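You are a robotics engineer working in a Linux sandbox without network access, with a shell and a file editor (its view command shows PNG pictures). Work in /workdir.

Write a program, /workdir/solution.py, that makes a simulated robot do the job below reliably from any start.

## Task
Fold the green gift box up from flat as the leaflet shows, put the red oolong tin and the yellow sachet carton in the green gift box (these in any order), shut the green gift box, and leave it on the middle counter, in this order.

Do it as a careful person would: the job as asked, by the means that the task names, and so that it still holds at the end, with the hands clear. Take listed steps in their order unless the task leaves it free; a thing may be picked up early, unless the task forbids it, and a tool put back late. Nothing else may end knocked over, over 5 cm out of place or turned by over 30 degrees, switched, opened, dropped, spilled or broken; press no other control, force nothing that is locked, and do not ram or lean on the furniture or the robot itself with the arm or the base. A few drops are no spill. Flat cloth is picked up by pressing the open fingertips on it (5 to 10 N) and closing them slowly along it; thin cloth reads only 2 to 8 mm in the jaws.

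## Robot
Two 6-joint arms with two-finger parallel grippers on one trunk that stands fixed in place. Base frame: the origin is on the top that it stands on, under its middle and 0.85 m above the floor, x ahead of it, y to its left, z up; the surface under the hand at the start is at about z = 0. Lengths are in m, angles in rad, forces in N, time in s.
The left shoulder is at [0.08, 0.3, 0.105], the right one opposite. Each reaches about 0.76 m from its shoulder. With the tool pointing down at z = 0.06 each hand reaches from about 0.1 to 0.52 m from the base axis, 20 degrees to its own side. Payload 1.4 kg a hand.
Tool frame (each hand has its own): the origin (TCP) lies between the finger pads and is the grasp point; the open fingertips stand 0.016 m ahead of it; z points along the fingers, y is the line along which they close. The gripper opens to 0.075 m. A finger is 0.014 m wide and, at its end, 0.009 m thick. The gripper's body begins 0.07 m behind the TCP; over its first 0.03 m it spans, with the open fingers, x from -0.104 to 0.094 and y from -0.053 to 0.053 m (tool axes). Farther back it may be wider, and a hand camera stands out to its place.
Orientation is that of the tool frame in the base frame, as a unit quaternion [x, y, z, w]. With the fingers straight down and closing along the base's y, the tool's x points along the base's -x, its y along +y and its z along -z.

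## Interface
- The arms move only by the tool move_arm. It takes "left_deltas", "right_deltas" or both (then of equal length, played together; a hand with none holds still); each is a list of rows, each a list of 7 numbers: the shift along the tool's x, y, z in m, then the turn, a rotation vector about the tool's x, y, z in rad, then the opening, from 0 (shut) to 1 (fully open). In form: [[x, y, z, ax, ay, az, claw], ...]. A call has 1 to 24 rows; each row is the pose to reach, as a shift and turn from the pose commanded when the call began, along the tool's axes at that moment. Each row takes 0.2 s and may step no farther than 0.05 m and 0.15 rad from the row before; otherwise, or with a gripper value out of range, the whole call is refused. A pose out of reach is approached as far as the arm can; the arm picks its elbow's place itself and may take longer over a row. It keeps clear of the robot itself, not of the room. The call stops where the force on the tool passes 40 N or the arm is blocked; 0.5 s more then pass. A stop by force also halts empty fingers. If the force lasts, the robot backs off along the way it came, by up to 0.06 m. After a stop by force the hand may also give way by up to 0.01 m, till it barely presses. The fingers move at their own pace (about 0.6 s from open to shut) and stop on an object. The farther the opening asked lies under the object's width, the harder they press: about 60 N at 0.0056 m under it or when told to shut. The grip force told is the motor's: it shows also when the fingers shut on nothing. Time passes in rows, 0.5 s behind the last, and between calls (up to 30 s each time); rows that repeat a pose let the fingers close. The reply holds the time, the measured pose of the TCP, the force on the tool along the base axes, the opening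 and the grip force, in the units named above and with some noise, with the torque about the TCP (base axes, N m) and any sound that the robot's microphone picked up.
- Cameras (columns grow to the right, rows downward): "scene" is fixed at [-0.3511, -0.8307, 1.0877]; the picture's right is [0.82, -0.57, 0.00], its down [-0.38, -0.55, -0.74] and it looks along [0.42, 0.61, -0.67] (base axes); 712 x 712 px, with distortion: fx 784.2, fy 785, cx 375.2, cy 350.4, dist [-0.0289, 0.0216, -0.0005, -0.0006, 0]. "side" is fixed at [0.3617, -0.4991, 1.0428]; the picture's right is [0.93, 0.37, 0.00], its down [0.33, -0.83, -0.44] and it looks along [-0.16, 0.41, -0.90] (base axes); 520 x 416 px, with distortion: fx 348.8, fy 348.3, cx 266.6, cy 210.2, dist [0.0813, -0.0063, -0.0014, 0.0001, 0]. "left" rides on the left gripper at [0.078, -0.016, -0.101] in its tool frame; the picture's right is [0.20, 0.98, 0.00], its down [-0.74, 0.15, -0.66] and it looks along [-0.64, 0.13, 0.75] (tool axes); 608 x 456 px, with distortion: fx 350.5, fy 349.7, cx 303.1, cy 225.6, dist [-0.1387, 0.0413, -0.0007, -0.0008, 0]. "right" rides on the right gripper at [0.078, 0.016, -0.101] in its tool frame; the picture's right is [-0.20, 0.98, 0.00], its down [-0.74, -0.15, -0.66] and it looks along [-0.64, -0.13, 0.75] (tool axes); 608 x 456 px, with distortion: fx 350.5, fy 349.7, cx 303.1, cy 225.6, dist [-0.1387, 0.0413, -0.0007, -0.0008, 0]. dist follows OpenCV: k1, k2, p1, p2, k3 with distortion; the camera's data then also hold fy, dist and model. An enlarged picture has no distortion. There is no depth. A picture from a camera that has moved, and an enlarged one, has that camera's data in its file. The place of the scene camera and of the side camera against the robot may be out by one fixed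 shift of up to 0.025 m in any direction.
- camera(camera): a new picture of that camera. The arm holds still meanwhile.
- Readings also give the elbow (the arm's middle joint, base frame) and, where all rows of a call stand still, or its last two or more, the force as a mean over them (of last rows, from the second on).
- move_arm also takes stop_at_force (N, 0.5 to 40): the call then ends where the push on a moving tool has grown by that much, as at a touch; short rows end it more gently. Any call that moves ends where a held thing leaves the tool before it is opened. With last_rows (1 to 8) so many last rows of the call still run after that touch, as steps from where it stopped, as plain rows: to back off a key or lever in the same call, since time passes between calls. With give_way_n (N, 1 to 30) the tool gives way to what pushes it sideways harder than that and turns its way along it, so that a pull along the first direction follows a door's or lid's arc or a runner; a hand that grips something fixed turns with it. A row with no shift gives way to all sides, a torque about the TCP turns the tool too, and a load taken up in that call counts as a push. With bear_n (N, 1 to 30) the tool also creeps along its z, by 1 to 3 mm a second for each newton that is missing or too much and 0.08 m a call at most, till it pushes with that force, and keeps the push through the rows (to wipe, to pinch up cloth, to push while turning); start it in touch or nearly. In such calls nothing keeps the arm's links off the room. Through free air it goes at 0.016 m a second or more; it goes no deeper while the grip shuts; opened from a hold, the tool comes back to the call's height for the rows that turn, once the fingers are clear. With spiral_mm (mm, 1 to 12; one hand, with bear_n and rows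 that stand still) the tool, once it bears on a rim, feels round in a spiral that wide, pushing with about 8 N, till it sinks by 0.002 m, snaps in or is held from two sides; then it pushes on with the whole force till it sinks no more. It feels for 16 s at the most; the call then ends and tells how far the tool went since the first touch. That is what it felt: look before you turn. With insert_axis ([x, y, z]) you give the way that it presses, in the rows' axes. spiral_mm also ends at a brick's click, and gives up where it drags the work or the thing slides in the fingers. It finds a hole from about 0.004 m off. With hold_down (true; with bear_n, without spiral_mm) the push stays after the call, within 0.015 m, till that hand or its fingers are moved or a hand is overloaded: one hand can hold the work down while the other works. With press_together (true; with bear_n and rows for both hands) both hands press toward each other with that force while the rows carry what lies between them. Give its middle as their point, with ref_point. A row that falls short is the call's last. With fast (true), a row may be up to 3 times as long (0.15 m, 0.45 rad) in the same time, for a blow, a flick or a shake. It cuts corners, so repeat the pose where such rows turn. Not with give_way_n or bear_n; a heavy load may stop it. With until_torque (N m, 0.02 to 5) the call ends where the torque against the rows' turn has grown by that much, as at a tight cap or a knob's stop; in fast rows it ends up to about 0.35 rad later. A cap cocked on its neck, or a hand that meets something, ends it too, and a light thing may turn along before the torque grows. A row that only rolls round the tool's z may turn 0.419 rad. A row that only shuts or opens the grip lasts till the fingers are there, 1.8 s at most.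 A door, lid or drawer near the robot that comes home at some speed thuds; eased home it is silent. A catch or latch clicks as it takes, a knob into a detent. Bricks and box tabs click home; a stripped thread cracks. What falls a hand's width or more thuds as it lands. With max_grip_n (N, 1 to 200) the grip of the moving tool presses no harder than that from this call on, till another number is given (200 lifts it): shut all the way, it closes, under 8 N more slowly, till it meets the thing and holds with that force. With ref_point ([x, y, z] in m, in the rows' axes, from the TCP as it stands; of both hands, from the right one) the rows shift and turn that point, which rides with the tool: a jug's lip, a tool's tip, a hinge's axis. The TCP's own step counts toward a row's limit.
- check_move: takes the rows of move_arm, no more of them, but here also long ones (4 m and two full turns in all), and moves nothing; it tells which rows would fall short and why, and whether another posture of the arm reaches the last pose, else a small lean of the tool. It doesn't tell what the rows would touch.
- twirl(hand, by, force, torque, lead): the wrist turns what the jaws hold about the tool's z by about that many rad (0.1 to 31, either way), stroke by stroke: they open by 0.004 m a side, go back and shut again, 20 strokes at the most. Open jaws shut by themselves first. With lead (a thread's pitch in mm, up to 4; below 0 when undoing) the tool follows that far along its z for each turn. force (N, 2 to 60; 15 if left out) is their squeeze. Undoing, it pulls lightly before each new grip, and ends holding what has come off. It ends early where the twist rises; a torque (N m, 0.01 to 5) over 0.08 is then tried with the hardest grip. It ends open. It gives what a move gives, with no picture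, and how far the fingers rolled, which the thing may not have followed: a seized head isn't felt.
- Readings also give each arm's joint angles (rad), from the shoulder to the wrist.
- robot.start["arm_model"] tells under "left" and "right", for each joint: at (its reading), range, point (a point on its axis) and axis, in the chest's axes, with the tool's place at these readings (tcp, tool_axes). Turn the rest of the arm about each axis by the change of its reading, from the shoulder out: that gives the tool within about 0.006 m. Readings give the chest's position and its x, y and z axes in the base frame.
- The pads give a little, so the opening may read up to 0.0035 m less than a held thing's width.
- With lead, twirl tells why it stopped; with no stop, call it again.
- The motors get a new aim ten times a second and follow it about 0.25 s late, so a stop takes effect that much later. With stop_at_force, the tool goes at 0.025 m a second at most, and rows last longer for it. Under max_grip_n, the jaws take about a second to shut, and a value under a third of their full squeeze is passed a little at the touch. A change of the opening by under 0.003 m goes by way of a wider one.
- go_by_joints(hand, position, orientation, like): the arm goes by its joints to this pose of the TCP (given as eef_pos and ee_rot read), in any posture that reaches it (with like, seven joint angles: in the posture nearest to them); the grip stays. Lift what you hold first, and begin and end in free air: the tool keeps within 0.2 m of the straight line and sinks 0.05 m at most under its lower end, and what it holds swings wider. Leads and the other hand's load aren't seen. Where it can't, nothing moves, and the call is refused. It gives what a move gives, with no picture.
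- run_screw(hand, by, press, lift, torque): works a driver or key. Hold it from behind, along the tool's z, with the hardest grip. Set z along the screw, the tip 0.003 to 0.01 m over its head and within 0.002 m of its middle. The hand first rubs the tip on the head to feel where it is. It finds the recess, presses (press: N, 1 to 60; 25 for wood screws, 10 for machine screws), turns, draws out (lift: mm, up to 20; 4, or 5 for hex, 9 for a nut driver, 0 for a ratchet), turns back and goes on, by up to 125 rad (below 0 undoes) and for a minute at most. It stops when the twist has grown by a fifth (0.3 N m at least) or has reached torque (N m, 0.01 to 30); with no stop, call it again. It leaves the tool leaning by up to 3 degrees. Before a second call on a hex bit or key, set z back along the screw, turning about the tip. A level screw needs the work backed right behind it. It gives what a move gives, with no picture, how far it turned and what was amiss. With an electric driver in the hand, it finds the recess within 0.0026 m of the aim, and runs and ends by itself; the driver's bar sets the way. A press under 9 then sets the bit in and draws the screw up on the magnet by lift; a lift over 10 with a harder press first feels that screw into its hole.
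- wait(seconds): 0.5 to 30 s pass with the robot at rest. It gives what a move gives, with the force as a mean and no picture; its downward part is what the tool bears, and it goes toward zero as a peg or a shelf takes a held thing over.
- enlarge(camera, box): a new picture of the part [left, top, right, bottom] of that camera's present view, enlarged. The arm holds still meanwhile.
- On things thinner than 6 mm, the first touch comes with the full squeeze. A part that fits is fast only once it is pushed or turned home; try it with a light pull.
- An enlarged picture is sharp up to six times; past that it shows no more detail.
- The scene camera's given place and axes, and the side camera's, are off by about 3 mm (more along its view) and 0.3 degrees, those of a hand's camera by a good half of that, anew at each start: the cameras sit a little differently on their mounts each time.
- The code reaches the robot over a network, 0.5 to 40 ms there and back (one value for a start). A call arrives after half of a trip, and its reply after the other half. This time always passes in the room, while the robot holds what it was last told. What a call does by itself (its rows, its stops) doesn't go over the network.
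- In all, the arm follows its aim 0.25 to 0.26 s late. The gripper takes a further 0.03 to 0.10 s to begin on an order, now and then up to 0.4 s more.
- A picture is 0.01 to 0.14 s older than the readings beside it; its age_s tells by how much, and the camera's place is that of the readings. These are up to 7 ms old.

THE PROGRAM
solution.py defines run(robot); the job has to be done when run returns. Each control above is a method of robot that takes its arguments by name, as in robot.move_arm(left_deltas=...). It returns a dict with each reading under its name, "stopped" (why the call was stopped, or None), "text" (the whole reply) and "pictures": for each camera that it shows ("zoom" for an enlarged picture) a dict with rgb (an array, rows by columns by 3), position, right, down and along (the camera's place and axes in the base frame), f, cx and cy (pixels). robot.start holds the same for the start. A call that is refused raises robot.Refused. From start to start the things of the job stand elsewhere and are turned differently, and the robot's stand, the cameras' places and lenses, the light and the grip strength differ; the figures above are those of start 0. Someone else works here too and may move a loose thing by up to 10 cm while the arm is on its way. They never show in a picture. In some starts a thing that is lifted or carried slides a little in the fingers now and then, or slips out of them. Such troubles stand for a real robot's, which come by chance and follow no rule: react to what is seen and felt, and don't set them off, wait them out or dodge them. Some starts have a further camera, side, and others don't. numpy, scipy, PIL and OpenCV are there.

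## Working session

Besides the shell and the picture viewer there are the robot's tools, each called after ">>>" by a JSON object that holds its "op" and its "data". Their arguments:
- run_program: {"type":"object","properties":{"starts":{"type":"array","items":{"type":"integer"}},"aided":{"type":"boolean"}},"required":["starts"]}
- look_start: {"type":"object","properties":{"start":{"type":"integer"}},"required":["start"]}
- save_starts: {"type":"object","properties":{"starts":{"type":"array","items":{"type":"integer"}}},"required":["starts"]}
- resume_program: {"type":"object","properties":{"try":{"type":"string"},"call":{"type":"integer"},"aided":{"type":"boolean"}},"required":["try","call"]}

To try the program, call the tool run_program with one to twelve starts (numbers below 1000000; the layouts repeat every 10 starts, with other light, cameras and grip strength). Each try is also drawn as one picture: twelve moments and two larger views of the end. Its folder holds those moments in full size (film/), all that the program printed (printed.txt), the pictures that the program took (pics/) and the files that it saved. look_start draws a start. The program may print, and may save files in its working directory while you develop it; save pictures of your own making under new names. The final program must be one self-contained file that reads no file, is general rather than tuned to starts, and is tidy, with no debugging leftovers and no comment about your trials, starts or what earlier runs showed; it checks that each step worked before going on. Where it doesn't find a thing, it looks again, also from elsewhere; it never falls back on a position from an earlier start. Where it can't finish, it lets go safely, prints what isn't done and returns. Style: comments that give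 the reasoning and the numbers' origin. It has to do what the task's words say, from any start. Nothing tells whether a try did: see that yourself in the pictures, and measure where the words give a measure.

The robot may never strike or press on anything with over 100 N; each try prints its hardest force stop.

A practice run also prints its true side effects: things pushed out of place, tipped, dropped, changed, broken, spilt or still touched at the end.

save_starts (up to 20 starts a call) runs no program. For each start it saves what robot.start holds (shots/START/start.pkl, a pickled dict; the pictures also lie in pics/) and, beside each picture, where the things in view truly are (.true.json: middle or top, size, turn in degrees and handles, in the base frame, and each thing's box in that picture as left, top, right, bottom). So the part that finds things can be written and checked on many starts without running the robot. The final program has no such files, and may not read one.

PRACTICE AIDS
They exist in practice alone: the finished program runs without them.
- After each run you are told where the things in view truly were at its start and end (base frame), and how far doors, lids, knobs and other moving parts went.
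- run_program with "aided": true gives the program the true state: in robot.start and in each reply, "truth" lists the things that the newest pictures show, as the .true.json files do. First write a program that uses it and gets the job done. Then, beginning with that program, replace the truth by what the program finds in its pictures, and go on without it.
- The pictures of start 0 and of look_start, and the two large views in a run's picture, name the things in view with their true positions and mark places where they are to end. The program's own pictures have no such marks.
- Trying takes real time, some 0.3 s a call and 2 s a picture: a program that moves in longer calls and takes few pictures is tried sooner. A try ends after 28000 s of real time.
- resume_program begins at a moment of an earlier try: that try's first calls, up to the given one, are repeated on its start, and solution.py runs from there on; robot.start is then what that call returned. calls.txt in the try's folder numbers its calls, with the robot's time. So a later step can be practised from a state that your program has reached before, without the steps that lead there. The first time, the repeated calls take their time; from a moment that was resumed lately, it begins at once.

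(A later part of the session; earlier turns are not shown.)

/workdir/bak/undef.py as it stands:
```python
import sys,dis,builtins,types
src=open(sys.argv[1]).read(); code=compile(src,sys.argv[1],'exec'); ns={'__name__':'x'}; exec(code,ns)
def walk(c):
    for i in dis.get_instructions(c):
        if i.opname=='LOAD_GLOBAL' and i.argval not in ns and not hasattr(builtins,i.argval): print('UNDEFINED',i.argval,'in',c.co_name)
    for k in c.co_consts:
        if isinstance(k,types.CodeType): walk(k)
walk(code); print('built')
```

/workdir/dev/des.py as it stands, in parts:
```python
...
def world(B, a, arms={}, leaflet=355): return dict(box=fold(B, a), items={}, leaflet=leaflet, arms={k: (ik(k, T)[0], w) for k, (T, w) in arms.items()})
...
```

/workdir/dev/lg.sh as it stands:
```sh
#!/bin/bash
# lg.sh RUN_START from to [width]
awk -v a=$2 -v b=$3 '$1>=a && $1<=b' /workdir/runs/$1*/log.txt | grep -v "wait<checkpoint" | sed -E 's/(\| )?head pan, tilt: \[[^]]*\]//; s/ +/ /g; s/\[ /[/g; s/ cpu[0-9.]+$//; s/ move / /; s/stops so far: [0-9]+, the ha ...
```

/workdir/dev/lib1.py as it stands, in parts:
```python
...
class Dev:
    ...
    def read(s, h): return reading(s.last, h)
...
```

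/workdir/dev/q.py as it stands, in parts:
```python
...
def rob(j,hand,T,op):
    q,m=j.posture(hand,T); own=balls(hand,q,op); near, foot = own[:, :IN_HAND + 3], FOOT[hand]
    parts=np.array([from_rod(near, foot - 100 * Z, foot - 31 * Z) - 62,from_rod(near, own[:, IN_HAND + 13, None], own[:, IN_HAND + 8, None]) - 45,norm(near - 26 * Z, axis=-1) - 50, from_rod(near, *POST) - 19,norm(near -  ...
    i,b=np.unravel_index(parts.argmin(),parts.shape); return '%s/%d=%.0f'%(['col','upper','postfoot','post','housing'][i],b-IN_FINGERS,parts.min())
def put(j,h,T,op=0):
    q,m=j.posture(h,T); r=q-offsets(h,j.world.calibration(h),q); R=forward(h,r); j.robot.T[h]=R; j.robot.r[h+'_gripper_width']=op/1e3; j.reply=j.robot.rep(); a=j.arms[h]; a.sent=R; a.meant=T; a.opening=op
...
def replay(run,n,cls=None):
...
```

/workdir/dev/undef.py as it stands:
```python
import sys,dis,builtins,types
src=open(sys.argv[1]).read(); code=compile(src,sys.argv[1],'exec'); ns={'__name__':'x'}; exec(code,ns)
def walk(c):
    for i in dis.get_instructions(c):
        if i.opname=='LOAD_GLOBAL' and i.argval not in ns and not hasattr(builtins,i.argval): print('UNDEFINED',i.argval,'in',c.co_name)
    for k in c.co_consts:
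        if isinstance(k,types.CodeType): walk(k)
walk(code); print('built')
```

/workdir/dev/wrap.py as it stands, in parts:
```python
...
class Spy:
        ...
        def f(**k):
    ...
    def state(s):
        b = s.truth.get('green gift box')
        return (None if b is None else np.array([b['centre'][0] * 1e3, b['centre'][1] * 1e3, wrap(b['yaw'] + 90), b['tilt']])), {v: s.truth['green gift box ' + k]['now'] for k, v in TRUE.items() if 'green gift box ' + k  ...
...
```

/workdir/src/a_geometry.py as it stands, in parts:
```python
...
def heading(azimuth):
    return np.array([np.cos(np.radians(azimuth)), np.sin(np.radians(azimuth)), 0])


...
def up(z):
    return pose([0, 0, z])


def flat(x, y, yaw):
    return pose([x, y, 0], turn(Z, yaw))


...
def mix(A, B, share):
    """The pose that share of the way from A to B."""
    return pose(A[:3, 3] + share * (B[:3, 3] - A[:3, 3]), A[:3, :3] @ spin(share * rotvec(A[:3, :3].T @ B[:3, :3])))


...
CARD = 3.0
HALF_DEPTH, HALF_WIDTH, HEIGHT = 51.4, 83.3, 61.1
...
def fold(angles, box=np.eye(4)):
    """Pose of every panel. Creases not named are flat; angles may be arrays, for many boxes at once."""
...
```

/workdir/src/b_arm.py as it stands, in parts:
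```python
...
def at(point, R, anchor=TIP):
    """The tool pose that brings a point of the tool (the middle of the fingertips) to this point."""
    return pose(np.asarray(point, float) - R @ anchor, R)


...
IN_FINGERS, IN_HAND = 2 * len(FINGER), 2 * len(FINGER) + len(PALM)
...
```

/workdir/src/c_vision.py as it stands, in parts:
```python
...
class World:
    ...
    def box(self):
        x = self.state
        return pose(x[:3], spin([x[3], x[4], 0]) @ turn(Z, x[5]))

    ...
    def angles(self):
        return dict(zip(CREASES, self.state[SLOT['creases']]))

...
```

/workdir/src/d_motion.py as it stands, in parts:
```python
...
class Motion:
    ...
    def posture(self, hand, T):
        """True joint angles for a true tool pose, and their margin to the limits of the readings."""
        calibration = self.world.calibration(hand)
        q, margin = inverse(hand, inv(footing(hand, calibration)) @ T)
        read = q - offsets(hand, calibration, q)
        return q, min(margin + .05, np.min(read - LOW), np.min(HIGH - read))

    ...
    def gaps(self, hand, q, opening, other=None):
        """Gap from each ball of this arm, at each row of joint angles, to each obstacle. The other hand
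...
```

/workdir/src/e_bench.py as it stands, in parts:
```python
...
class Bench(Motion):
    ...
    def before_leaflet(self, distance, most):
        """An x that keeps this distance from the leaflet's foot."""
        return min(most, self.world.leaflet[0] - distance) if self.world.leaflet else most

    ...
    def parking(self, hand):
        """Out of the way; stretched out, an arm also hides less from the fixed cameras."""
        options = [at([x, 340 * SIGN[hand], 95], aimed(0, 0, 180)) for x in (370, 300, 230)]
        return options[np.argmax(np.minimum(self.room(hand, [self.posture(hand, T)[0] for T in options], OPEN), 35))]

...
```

```bash
cd /workdir; cat > /tmp/a.py <<'E'
exec(open('/workdir/dev/q.py').read())
for run,ck in (('086_start110',187),('086_start117',250),('085_start108',192)):
    j=replay(run,ck); put(j,'left',j.parking('left')); B=j.box(); start=j.world.angles['back']; print(run,j.world.state[[0,1,5]],j.world.leaflet)
    for ang,u,v in ((42,38,-98),(47,35,-99),(42,34,-104),(38,36,-102),(45,32,-106),(42,30,-108)):
        grip = at([HALF_DEPTH + u, v, CARD / 2], np.c_[heading(180+ang), Z, heading(90+ang)])
        out=[]
        for so in (0,25,50):
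            T=B@fold({'back':start})['back']@grip@up(-so); q,m=j.posture('right',T); g=j.gaps('right',q,30)
            out.append('w%.0f/%.0f lid%.0f tab%.0f %s m%.0f'%(g['wingR'][:,IN_FINGERS:].min(),g['wingR'][:,:IN_FINGERS].min(),g['lid'].min(),g['counter'].min(),rob(j,'right',T,30),np.degrees(m)))
        to=flat(j.before_leaflet(135, 255), 56, 0); r=[]
        for a in (50,70,90,110,137):
            T=mix(B, to, min((a - start) / 45, 1)) @ fold({'back': a})['back'] @ grip; r.append(rob(j,'right',T,2)+' m%.0f'%np.degrees(j.posture('right',T)[1]))
        print(' ',ang,u,v,' | '.join(out),'||',' '.join(r))
E
python3 /tmp/a.py; dev/lg.sh 085_start108 192 230 250 | grep -v let_go | head -30
```

```text
086_start110 [213.6  31.9 -28.7] (400, np.float64(-38.0), np.float64(384.0))
  42 38 -98 w2/9 lid21 tab5 housing/22=37 m23 | w24/10 lid36 tab15 col/22=32 m22 | w49/19 lid56 tab25 col/22=29 m23 || col/22=77 m30 upper/27=135 m40 upper/27=126 m49 upper/27=80 m31 upper/27=2 m9
  47 35 -99 w-4/9 lid13 tab3 col/22=44 m25 | w18/10 lid28 tab14 col/22=41 m25 | w42/15 lid45 tab26 col/22=40 m25 || col/22=83 m33 upper/27=141 m43 upper/27=132 m52 upper/27=89 m34 upper/27=14 m12
  42 34 -104 w2/10 lid26 tab2 housing/22=30 m23 | w25/12 lid41 tab13 col/22=25 m22 | w50/24 lid61 tab23 col/22=23 m23 || col/22=71 m30 upper/27=132 m39 upper/27=124 m48 upper/27=77 m30 upper/27=-1 m9
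  38 36 -102 w5/10 lid30 tab3 housing/22=25 m22 | w29/14 lid48 tab13 col/22=19 m20 | w54/27 lid67 tab22 col/22=14 m20 || housing/22=67 m28 upper/27=126 m37 upper/27=118 m44 upper/27=70 m28 upper/27=-9 m7
  45 32 -106 w-0/10 lid23 tab1 col/22=34 m24 | w22/11 lid37 tab12 col/22=29 m24 | w47/22 lid56 tab23 col/22=28 m24 || col/22=74 m31 col/22=135 m42 upper/27=128 m50 upper/27=82 m32 upper/27=4 m10
  42 30 -108 w1/10 lid30 tab0 housing/22=25 m23 | w25/14 lid45 tab10 col/22=20 m22 | w50/27 lid64 tab20 col/22=18 m23 || col/22=67 m30 upper/27=130 m39 upper/27=122 m47 upper/27=74 m29 upper/27=-4 m8
086_start117 [213.   25.8 -29.3] (404, np.float64(-32.0), np.float64(387.05999999999995))
  42 38 -98 w3/11 lid24 tab3 housing/22=29 m21 | w24/11 lid38 tab12 col/22=23 m21 | w49/20 lid57 tab22 col/22=21 m22 || col/22=81 m30 upper/27=138 m40 upper/27=125 m48 upper/27=79 m30 upper/27=2 m9
  47 35 -99 w-3/11 lid14 tab1 col/22=36 m23 | w18/11 lid30 tab12 col/22=33 m23 | w43/16 lid47 tab22 col/22=33 m25 || col/22=87 m33 upper/27=144 m44 upper/27=131 m51 upper/27=88 m33 upper/27=14 m12
  42 34 -104 w3/11 lid28 tab0 housing/22=22 m21 | w26/13 lid44 tab10 col/22=17 m21 | w50/25 lid62 tab19 col/22=15 m22 || col/22=75 m30 upper/27=136 m40 upper/27=122 m47 upper/27=76 m29 upper/27=-2 m8
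  38 36 -102 w6/11 lid32 tab1 housing/22=17 m20 | w30/14 lid49 tab10 col/22=11 m19 | w54/27 lid68 tab19 col/22=7 m20 || col/22=71 m28 upper/27=130 m37 upper/27=117 m44 upper/27=68 m27 upper/27=-9 m6
  45 32 -106 w1/11 lid25 tab-1 col/22=25 m22 | w23/12 lid39 tab9 col/22=21 m22 | w48/22 lid57 tab19 col/22=21 m24 || col/22=78 m32 upper/27=140 m42 upper/27=126 m49 upper/27=81 m31 upper/27=4 m10
  42 30 -108 w2/11 lid32 tab-2 housing/22=17 m21 | w26/15 lid47 tab8 col/22=12 m21 | w50/28 lid65 tab17 col/22=10 m22 || col/22=70 m30 upper/27=134 m40 upper/27=121 m46 upper/27=73 m29 upper/27=-4 m8
085_start108 [194.2  39.2 -30.3] (364, np.float64(-98.0), np.float64(318.0))
  42 38 -98 w3/10 lid22 tab11 housing/22=1 m20 | w24/11 lid36 tab23 col/22=-8 m24 | w49/20 lid57 tab35 col/22=-17 m26 || housing/22=13 m23 col/22=70 m35 upper/27=105 m39 upper/27=59 m24 upper/27=-16 m5
  47 35 -99 w-3/10 lid13 tab9 housing/22=9 m25 | w18/11 lid28 tab22 col/22=-1 m29 | w43/15 lid46 tab36 upper/22=-6 m29 || col/22=19 m28 col/22=74 m40 upper/27=113 m43 upper/27=70 m27 upper/27=-2 m8
  42 34 -104 w3/10 lid26 tab8 housing/22=-6 m19 | w26/13 lid42 tab20 col/22=-14 m22 | w50/25 lid62 tab32 col/22=-23 m26 || housing/22=6 m22 col/22=65 m34 upper/27=102 m38 upper/27=55 m23 upper/27=-21 m3
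  38 36 -102 w6/10 lid31 tab9 housing/22=-10 m15 | w29/15 lid48 tab21 col/22=-18 m18 | w54/27 lid68 tab32 col/22=-29 m23 || housing/22=1 m18 housing/22=63 m30 upper/27=94 m35 upper/27=47 m21 upper/27=-30 m1
  45 32 -106 w1/10 lid24 tab7 housing/22=-3 m22 | w23/12 lid38 tab20 col/22=-12 m25 | w47/22 lid56 tab33 col/22=-18 m28 || housing/22=9 m25 col/22=66 m36 upper/27=107 m40 upper/27=61 m25 upper/27=-14 m5
  42 30 -108 w3/10 lid30 tab5 housing/22=-11 m18 | w25/15 lid46 tab17 col/22=-19 m21 | w50/28 lid65 tab30 col/22=-28 m26 || housing/22=0 m21 col/22=61 m33 upper/27=99 m37 upper/27=52 m22 upper/27=-24 m3
 192 332.9 ====== fold_back cpu 42
 193 336.9 travel<park<fold_back l17 F[-5 -1 -2] w0.0 g44 
 194 343.4 travel<approach<pinch<fold_back r24 F[4 -1 0] w30.0 g0 
 195 347.2 MEET 14 -63 400 [-0.147, 0.051, 0.0, 1.815, 1.297, 1.58, -0.077] [0.101, -0.244, 0.0, 2.541, 0.733, 0.499, -0.593]
 195 347.2 travel<approach<pinch<fold_back r16 F[-1 -1 1] w30.0 g0 right hand out of reach, approached as far as the arm can: row 16 (row 16: the arm would meet the robot's body; short by 0.006 m and 0.052 rad) 
 195 347.2 TROUBLE right hand out of reach, approached as far as the arm can: row 16 (row 16: the arm would meet the robot's body; short by 0.006 m and 0.052 rad) fold_back:1720>pinch:1470>approach:1383>travel:1233>move:1050>move_together:1069>send:1
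 199 351.7 MEET 14 -63 394 [-0.147, 0.054, 0.0, 1.679, 1.457, 1.581, -0.077] [0.096, -0.25, 0.0, 2.543, 0.738, 0.492, -0.581]
 203 361.3 face<recover<recover l11 F[0 0 0] w0.0 g44 {box165,47,-22 B44}
 204 366.1 face<recover<recover r15 F[0 4 2] w55.0 g0 
 208 366.1 U[scsileri] fit 0.73 box [172.6 49.3 -22.3] err [8.6 2.3 -0.3] F 70(83!) B 41 tuck 52 feL 27(-6!) tL -5(0) iL 5(0) feR 2(-6) wR -4(0)
 209 372.7 travel<park<recover<recover l12 F[-3 -1 -1] w0.0 g45 {B39}
 210 377.6 travel<park<recover<recover r15 F[-10 5 5] w55.4 g2 
 211 378.6 ====== fold_back cpu 50
 212 383.1 travel<approach<pinch<fold_back r15 F[3 -2 0] w30.4 g0 
 215 383.1 U[scsiri] fit 0.76 box [171.7 49.4 -22. ] err [7.7 2.4 -0. ] F 72(83!) B 39 tuck 52 feL 27(-6!) tL -5(0) iL 4(0) feR 2(-6)
 216 384.8 approach<pinch<fold_back r1 F[-5 0 0] w30.4 g0 
 217 386.5 pinch<fold_back r6 F[0 -4 2] w30.3 g0 {box158,52,-17}
 218 388.0 shut_on_card<pinch<fold_back r5 F[3 -1 2] w1.6 g57 {beR3}
 219 393.5 fold_back r24 F[-1 -1 7] w1.6 g57 {box208,66,2 B135 beR-0}
 220 394.2 fold_back r1 F[0 -1 6] w1.6 g57 
 222 394.2 U[scsi] fit 0.84 box [215.3 66.6 1.3] err [6.3 0.6 0.3] F 72(82!) B 135 tuck 52 feL 27(-6!) tL -5(0) iL 4(0) feR 2(-6)
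 223 398.1 travel<approach<fold_back l9 F[5 -1 1] w0.0 g44 
 226 398.1 U[scsile] fit 0.85 box [216.6 66.2 1. ] err [6.6 1.2 -0. ] F 72(82!) B 136 tuck 52 feL 27(-6!) tL -5(0) iL 3(0) feR 2(-6)
 227 400.1 approach<fold_back l1 F[-3 2 -1] w0.0 g44 
 228 402.0 fold_back l7 F[4 0 2] w0.0 g43 
 229 403.8 withdraw<release<fold_back r6 F[1 2 1] w27.5 g0 
 230 405.9 fold_back l8 F[3 9 25] w0.0 g44 {B144 lid-0 beL-13 beR-12}
```

```bash
cd /workdir; for s in 0 1 2 3 4 5 6 7; do echo "== $s"; dev/lg.sh 086_start11$s 250 900 400 | grep -v "U\[" | awk '/======/{on=($4=="roll_side"); if(on) printf "\n%s %s: ", $1,$5} {if(!on && /click/) printf " LATE[%s %s]", $1,$3} on&&/roll_side [lr]|click/&&!/travel|approach|withdraw/{t=""; if(match($0,/\{.*\}/)) t=substr($0,RSTART,RLENGTH); gsub(/box[-0-9,]*/,"",t); match($0,/ w[0-9.]+/); w=substr($0,RSTART+1,RLENGTH-3); printf "%s%s%s%s ", ($3~/seat/?"S":""), w, (/click/?"CLICK":""), t}'; echo; done
```

```text
== 0

329 1: w40{feL90 beL90 oL90 tL98 iL10} w31{ iL37} w27{iL58} w8{tL66 iL114} w8 w9CLICK{tL84 iL96} w23 w55{lid-2} w55 w55 w55 
470 -1: w41{feR90 beR90 oR90 tR86 iR15} w32{ iR44} w25{ iR67} w8{^2 tR69 iR112} w8 w9CLICK{^2 tR83 iR97} w23{} w56 w56 w56 w56 
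== 1

323 1: w39{feL90 beL90 oL90 tL99 iL14} w32{ iL37} w28{iL59} w8{tL70 iL110} w8 w9CLICK{tL84 iL96} w23 w55 w55 w55 w55 
455 -1: w40{feR90 beR90 oR90 tR87 iR15} w31{ tR94 iR45} w25{ iR66} w8{^2 tR70 iR110} w8 w9CLICK{^1 tR83 iR97} w23 w55 w55 w55 w55 
== 2

323 1: w40{feL89 beL89 oL89 tL98 iL12} w32{iL40} w27{iL58} w8{tL70 iL110} w8 w9CLICK{tL89 iL92} w24 w56{lid-2} w56 w56 w56 
459 -1: w40{feR90 beR90 oR90 tR90 iR16} w32{ iR43} w28{ tR96 iR61} w8{^2 tR72 iR108} w8 w9CLICK{^2 tR93 iR87} w24{} w56{^2} w56{} w56 w56 
== 3

388 1: w39{feL90 beL90 oL90 tL96 iL14} w32{ iL40} w28{iL58} w8{tL70 iL110} w8 w10CLICK{tL87 iL93} w24 w56 w56 w56 w56 
519 -1: w40{feR90 beR90 oR90 tR88 iR16} w32{ tR93 iR44} w28{ iR63} w8{^2 tR71 iR109} w8 w10{ tR74 iR105} w24 w56{^2} w56{} w56 w56 Sw0CLICK{^69 tR93 iR87} Sw0 
== 4

316 1: w39{feL89 beL89 oL88 tL98 iL26} w31{ beL92 iL40} w28{iL58} w8{beL90 tL71 iL110} w8 w9CLICK{tL84 iL96} w24 w55 w55 w55 w55 
463 -1: w40{feR90 beR90 oR90 tR92 iR15} w32{ tR95 iR40} w27{ iR63} w8{^2 tR69 iR111} w8 w9CLICK{^1 tR84 iR96} w23{} w55 w55 w55 w55 
== 5

413 1: w40{feL89 beL89 oL88 tL98 iL12} w32{iL42} w27{iL60} w8{ tL69 iL111} w8 w9{iL108} w24{tL77 iL102} w56 w56{B82} w56 w56 Sw0CLICK{tL80 iL99} Sw0 
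574 -1: w40{feR90 beR90 oR90 tR86 iR20} w30{ iR49} w28{ iR66} w8{^2 tR70 iR110} w8 w9CLICK{^2 tR87 iR93} w23{} w55 w55 w55 w55 
== 6

338 1: w40{feL90 beL90 oL90 tL99 iL13} w29{iL42} w28{ tL92 iL66 oR-0} w8{tL69 iL111} w8 w9CLICK{tL92 iL88} w23 w55{lid-2} w55{B84} w55 w55 
463 -1: w40{feR89 beR89 oR87 tR92 iR14} w31{ beR93 iR42} w28{ beR89 tR88 iR71} w8{^2 oR90 tR70 iR110} w8 w8{ tR78 iR102} w23 w55{tL90} w55 w55 w55  LATE[611 fold_wing]
== 7

394 1: w39{feL89 beL89 oL88 tL95 iL11} w30{beL92 iL41} w28{beL89 tL98 iL59} w8{tL70 iL110} w8 w10CLICK{tL85 iL95} w23 w55 w55 w55 w55 
522 -1: w40{feR90 beR90 oR90 tR95 iR12} w32{ tR98 iR38} w31{ iR57} w8{^2 tR70 iR110} w8 w9{ tR80 iR100} w24CLICK w56{^2} w56{} w56 w56 
```

```bash
cd /workdir; ls runs/086_start118/pics | head -80 | tr '\n' ' '; sed -n 88,93p runs/086_start118/calls.txt | cut -c1-300
```

```text
000_left.json 000_left.png 000_right.json 000_right.png 000_scene.json 000_scene.png 000_side.json 000_side.png 005_left.json 005_left.png 008_left.json 008_left.png 012_left.json 012_left.png 015_left.json 015_left.png 019_left.json 019_left.png 022_left.json 022_left.png 028_right.json 028_right.png 030_right.json 030_right.png 032_right.json 032_right.png 035_right.json 035_right.png 037_right.json 037_right.png 041_right.json 041_right.png 044_zoom.json 044_zoom.png 045_zoom.json 045_zoom.png 046_scene.json 046_scene.png 047_side.json 047_side.png 049_zoom.json 049_zoom.png 050_zoom.json 050_zoom.png 053_right.json 053_right.png 054_zoom.json 054_zoom.png 055_zoom.json 055_zoom.png 074_left.json 074_left.png 075_right.json 075_right.png 076_zoom.json 076_zoom.png 077_zoom.json 077_zoom.png 081_scene.json 081_scene.png 082_side.json 082_side.png 083_zoom.json 083_zoom.png 084_zoom.json 084_zoom.png 086_right.json 086_right.png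 087_zoom.json 087_zoom.png 088_zoom.json 088_zoom.png 099_right.json 099_right.png 100_zoom.json 100_zoom.png 101_zoom.json 101_zoom.png 106_left.json 106_left.png 88 137.7 s enlarge
89 138.8 s move_arm
90 141.1 s move_arm
91 144.6 s move_arm
92 146.2 s move_arm
93 146.2 s camera
```

```bash
cd /workdir; dev/lg.sh 086_start113 545 575 220; python3 - <<'E'
import cv2,numpy as np,glob
fs=['runs/086_start118/pics/%s.png'%n for n in ('107_zoom','108_zoom','115_scene','113_zoom')]
import os
print([f[22:] for f in sorted(glob.glob('runs/086_start118/pics/1[01]*.png'))])
E
```

```text
 546 865.9 U[scsiririri] fit 0.88 box [244.6 39.2 1.6] err [-1.4 2.2 -0.4] F 87 B 85 tuck 42 feL 89 beL 89 oL 92 tL 83 iL 96 feR 85(89) beR 80(89!) oR 90 tR 83(77) iR 96(102)
 547 869.7 travel<approach<seat_tab<roll_side r9 F[-1 0 2] w0.0 g38  
 550 869.7 U[scsiri] fit 0.89 box [244.6 39. 1.6] err [-1.4 2. -0.4] F 88 B 85 tuck 42 feL 89 beL 89 oL 91 tL 83 iL 96 feR 89 beR 89 oR 90 tR 83(77) iR 96(102)
 551 870.9 approach<seat_tab<roll_side r1 F[-3 -3 -4] w0.0 g38  
 552 875.5 seat_tab<roll_side r20 F[-1 -1 0] w0.0 g38 heard: click |  {box243,-14,-5^69 tR93 iR87}
 553 877.2 seat_tab<roll_side r6 F[0 1 -4] w0.0 g39  
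 556 877.2 U[scsiri] fit 0.19 box [250.2 -5.3 5.2] err [8.2 10.7 9.2] TILT69 F 88 B 85 tuck 42 feL 89 beL 89 oL 90 tL 83 iL 96 feR 89 beR 89 oR 90 tR 83(93!) iR 96(87!)
 558 877.2 U[scsiri] fit 0.25 box [257.2 -6.1 -3.3] err [15.2 9.9 0.7] TILT69 F 88 B 85 tuck 42 feL 89 beL 89 oL 90 tL 83 iL 96 feR 89 beR 89 oR 89 tR 83(93!) iR 96(87!)
 559 881.0 ====== pack carton cpu 99
 560 885.3 travel<park<pack r16 F[-6 1 -3] w0.0 g39  {box283,5,-34}
 562 885.3 U[scsi] fit 0.81 box [280.4 5.9 -34.5] err [-2.6 0.9 -0.5] F 88 B 90(84) lid -8(0!) tuck 44 feL 89 beL 89 oL 90 tL 83 iL 96 feR 89 beR 89 oR 90 tR 83(93!) iR 96(87!)
 564 885.3 ITEM carton scsi (array([257.6, -402.1, 8.5]), 150) ('true', array([262., -403., 9.]), 151.0, 0)
 565 888.3 travel<pick<pack r7 F[4 -1 1] w74.9 g0  
 568 888.3 ITEM carton riscsi (array([257.7, -401.6, 8.5]), 150) ('true', array([262., -403., 9.]), 151.0, 0)
 569 890.2 pick<pack r4 F[0 -1 3] w74.9 g0  
 570 892.1 pick<pack r5 F[0 0 3] w74.9 g0  
 571 893.8 pick<pack r6 F[0 -1 0] w53.5 g18  
 572 895.4 pick<pack r5 F[0 1 -3] w53.5 g18  
 573 901.3 travel<approach<pack r24 F[0 1 -2] w53.5 g18  
 574 906.7 travel<approach<pack r24 F[1 0 1] w53.5 g18  
 575 907.4 travel<approach<pack r1 F[-2 -7 -4] w53.5 g18  
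['/100_zoom.png', '/101_zoom.png', '/106_left.png', '/107_zoom.png', '/108_zoom.png', '/114_left.png', '/115_zoom.png', '/116_zoom.png', '/117_zoom.png', '/118_zoom.png']
```

View /workdir/runs/086_start118/film.png

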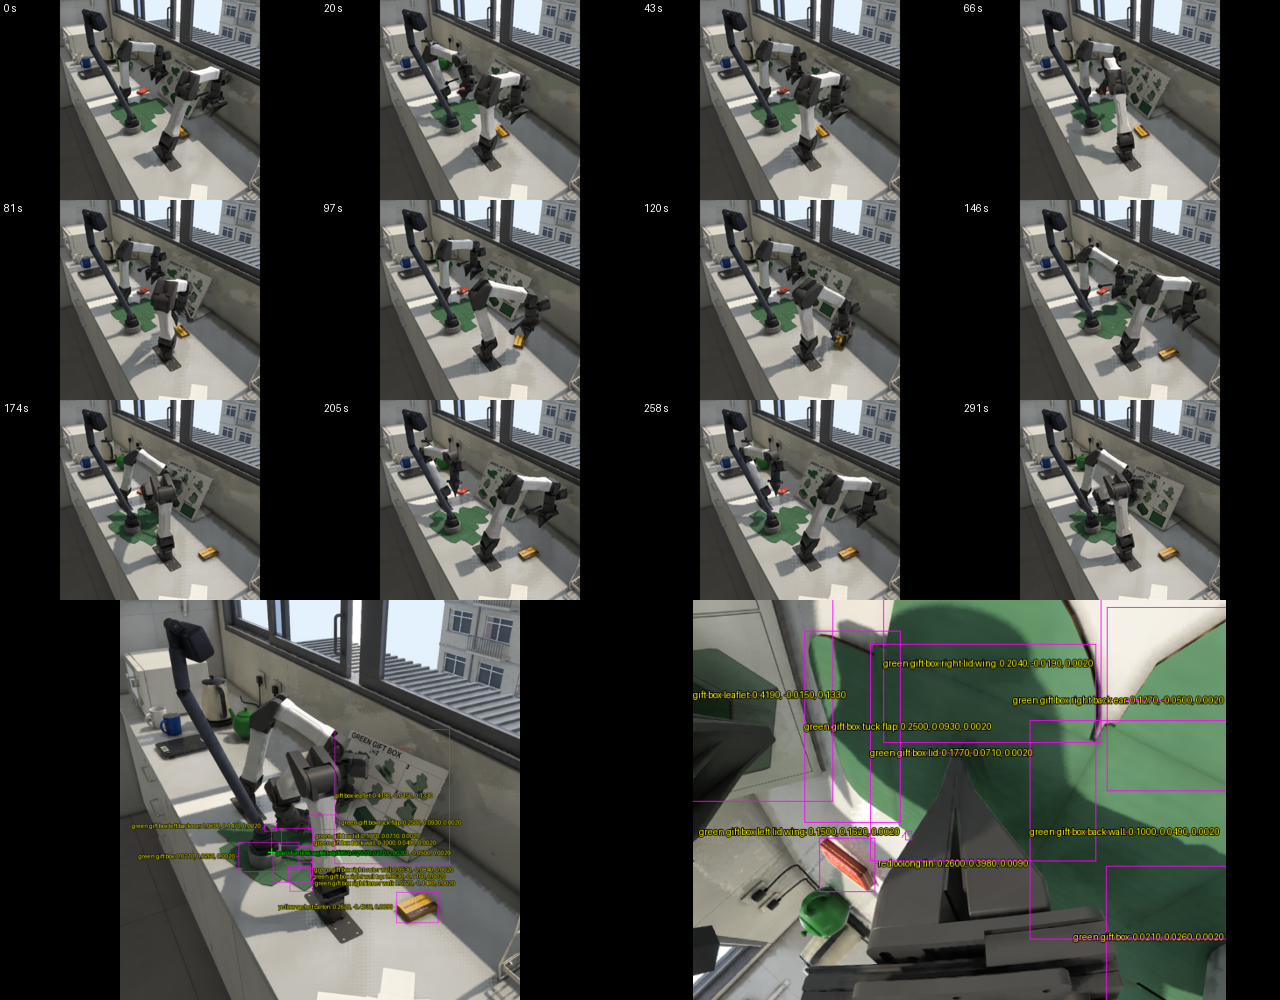

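```bash
cd /workdir; ls; wc -l src/*; cat dev/mk.sh; nproc; df -h /workdir | tail -1
```

```text
__pycache__
bak
dev
pics
runs
shots
solution.py
src
start0
   297 src/a_geometry.py
   139 src/b_arm.py
   474 src/c_vision.py
   345 src/d_motion.py
   276 src/e_bench.py
   664 src/f_job.py
  2195 total
#!/bin/bash
# mk.sh [dev|final]  -> solution.py
cd /workdir; mkdir -p bak/src; cp src/*.py bak/src/
python3 - "$@" <<'P'
import glob,sys
s='\n\n'.join(open(f).read().rstrip()+'\n' for f in sorted(glob.glob('src/*.py')))
if sys.argv[1:2]!=['final']:
    s+='\n\n'+open('dev/wrap.py').read()+'\n'+'\n'.join(sys.argv[2:])+'\n'
open('solution.py','w').write(s)
P
python3 dev/undef.py solution.py
2
/dev/vda        252G  7.6G   74G  10% /
```

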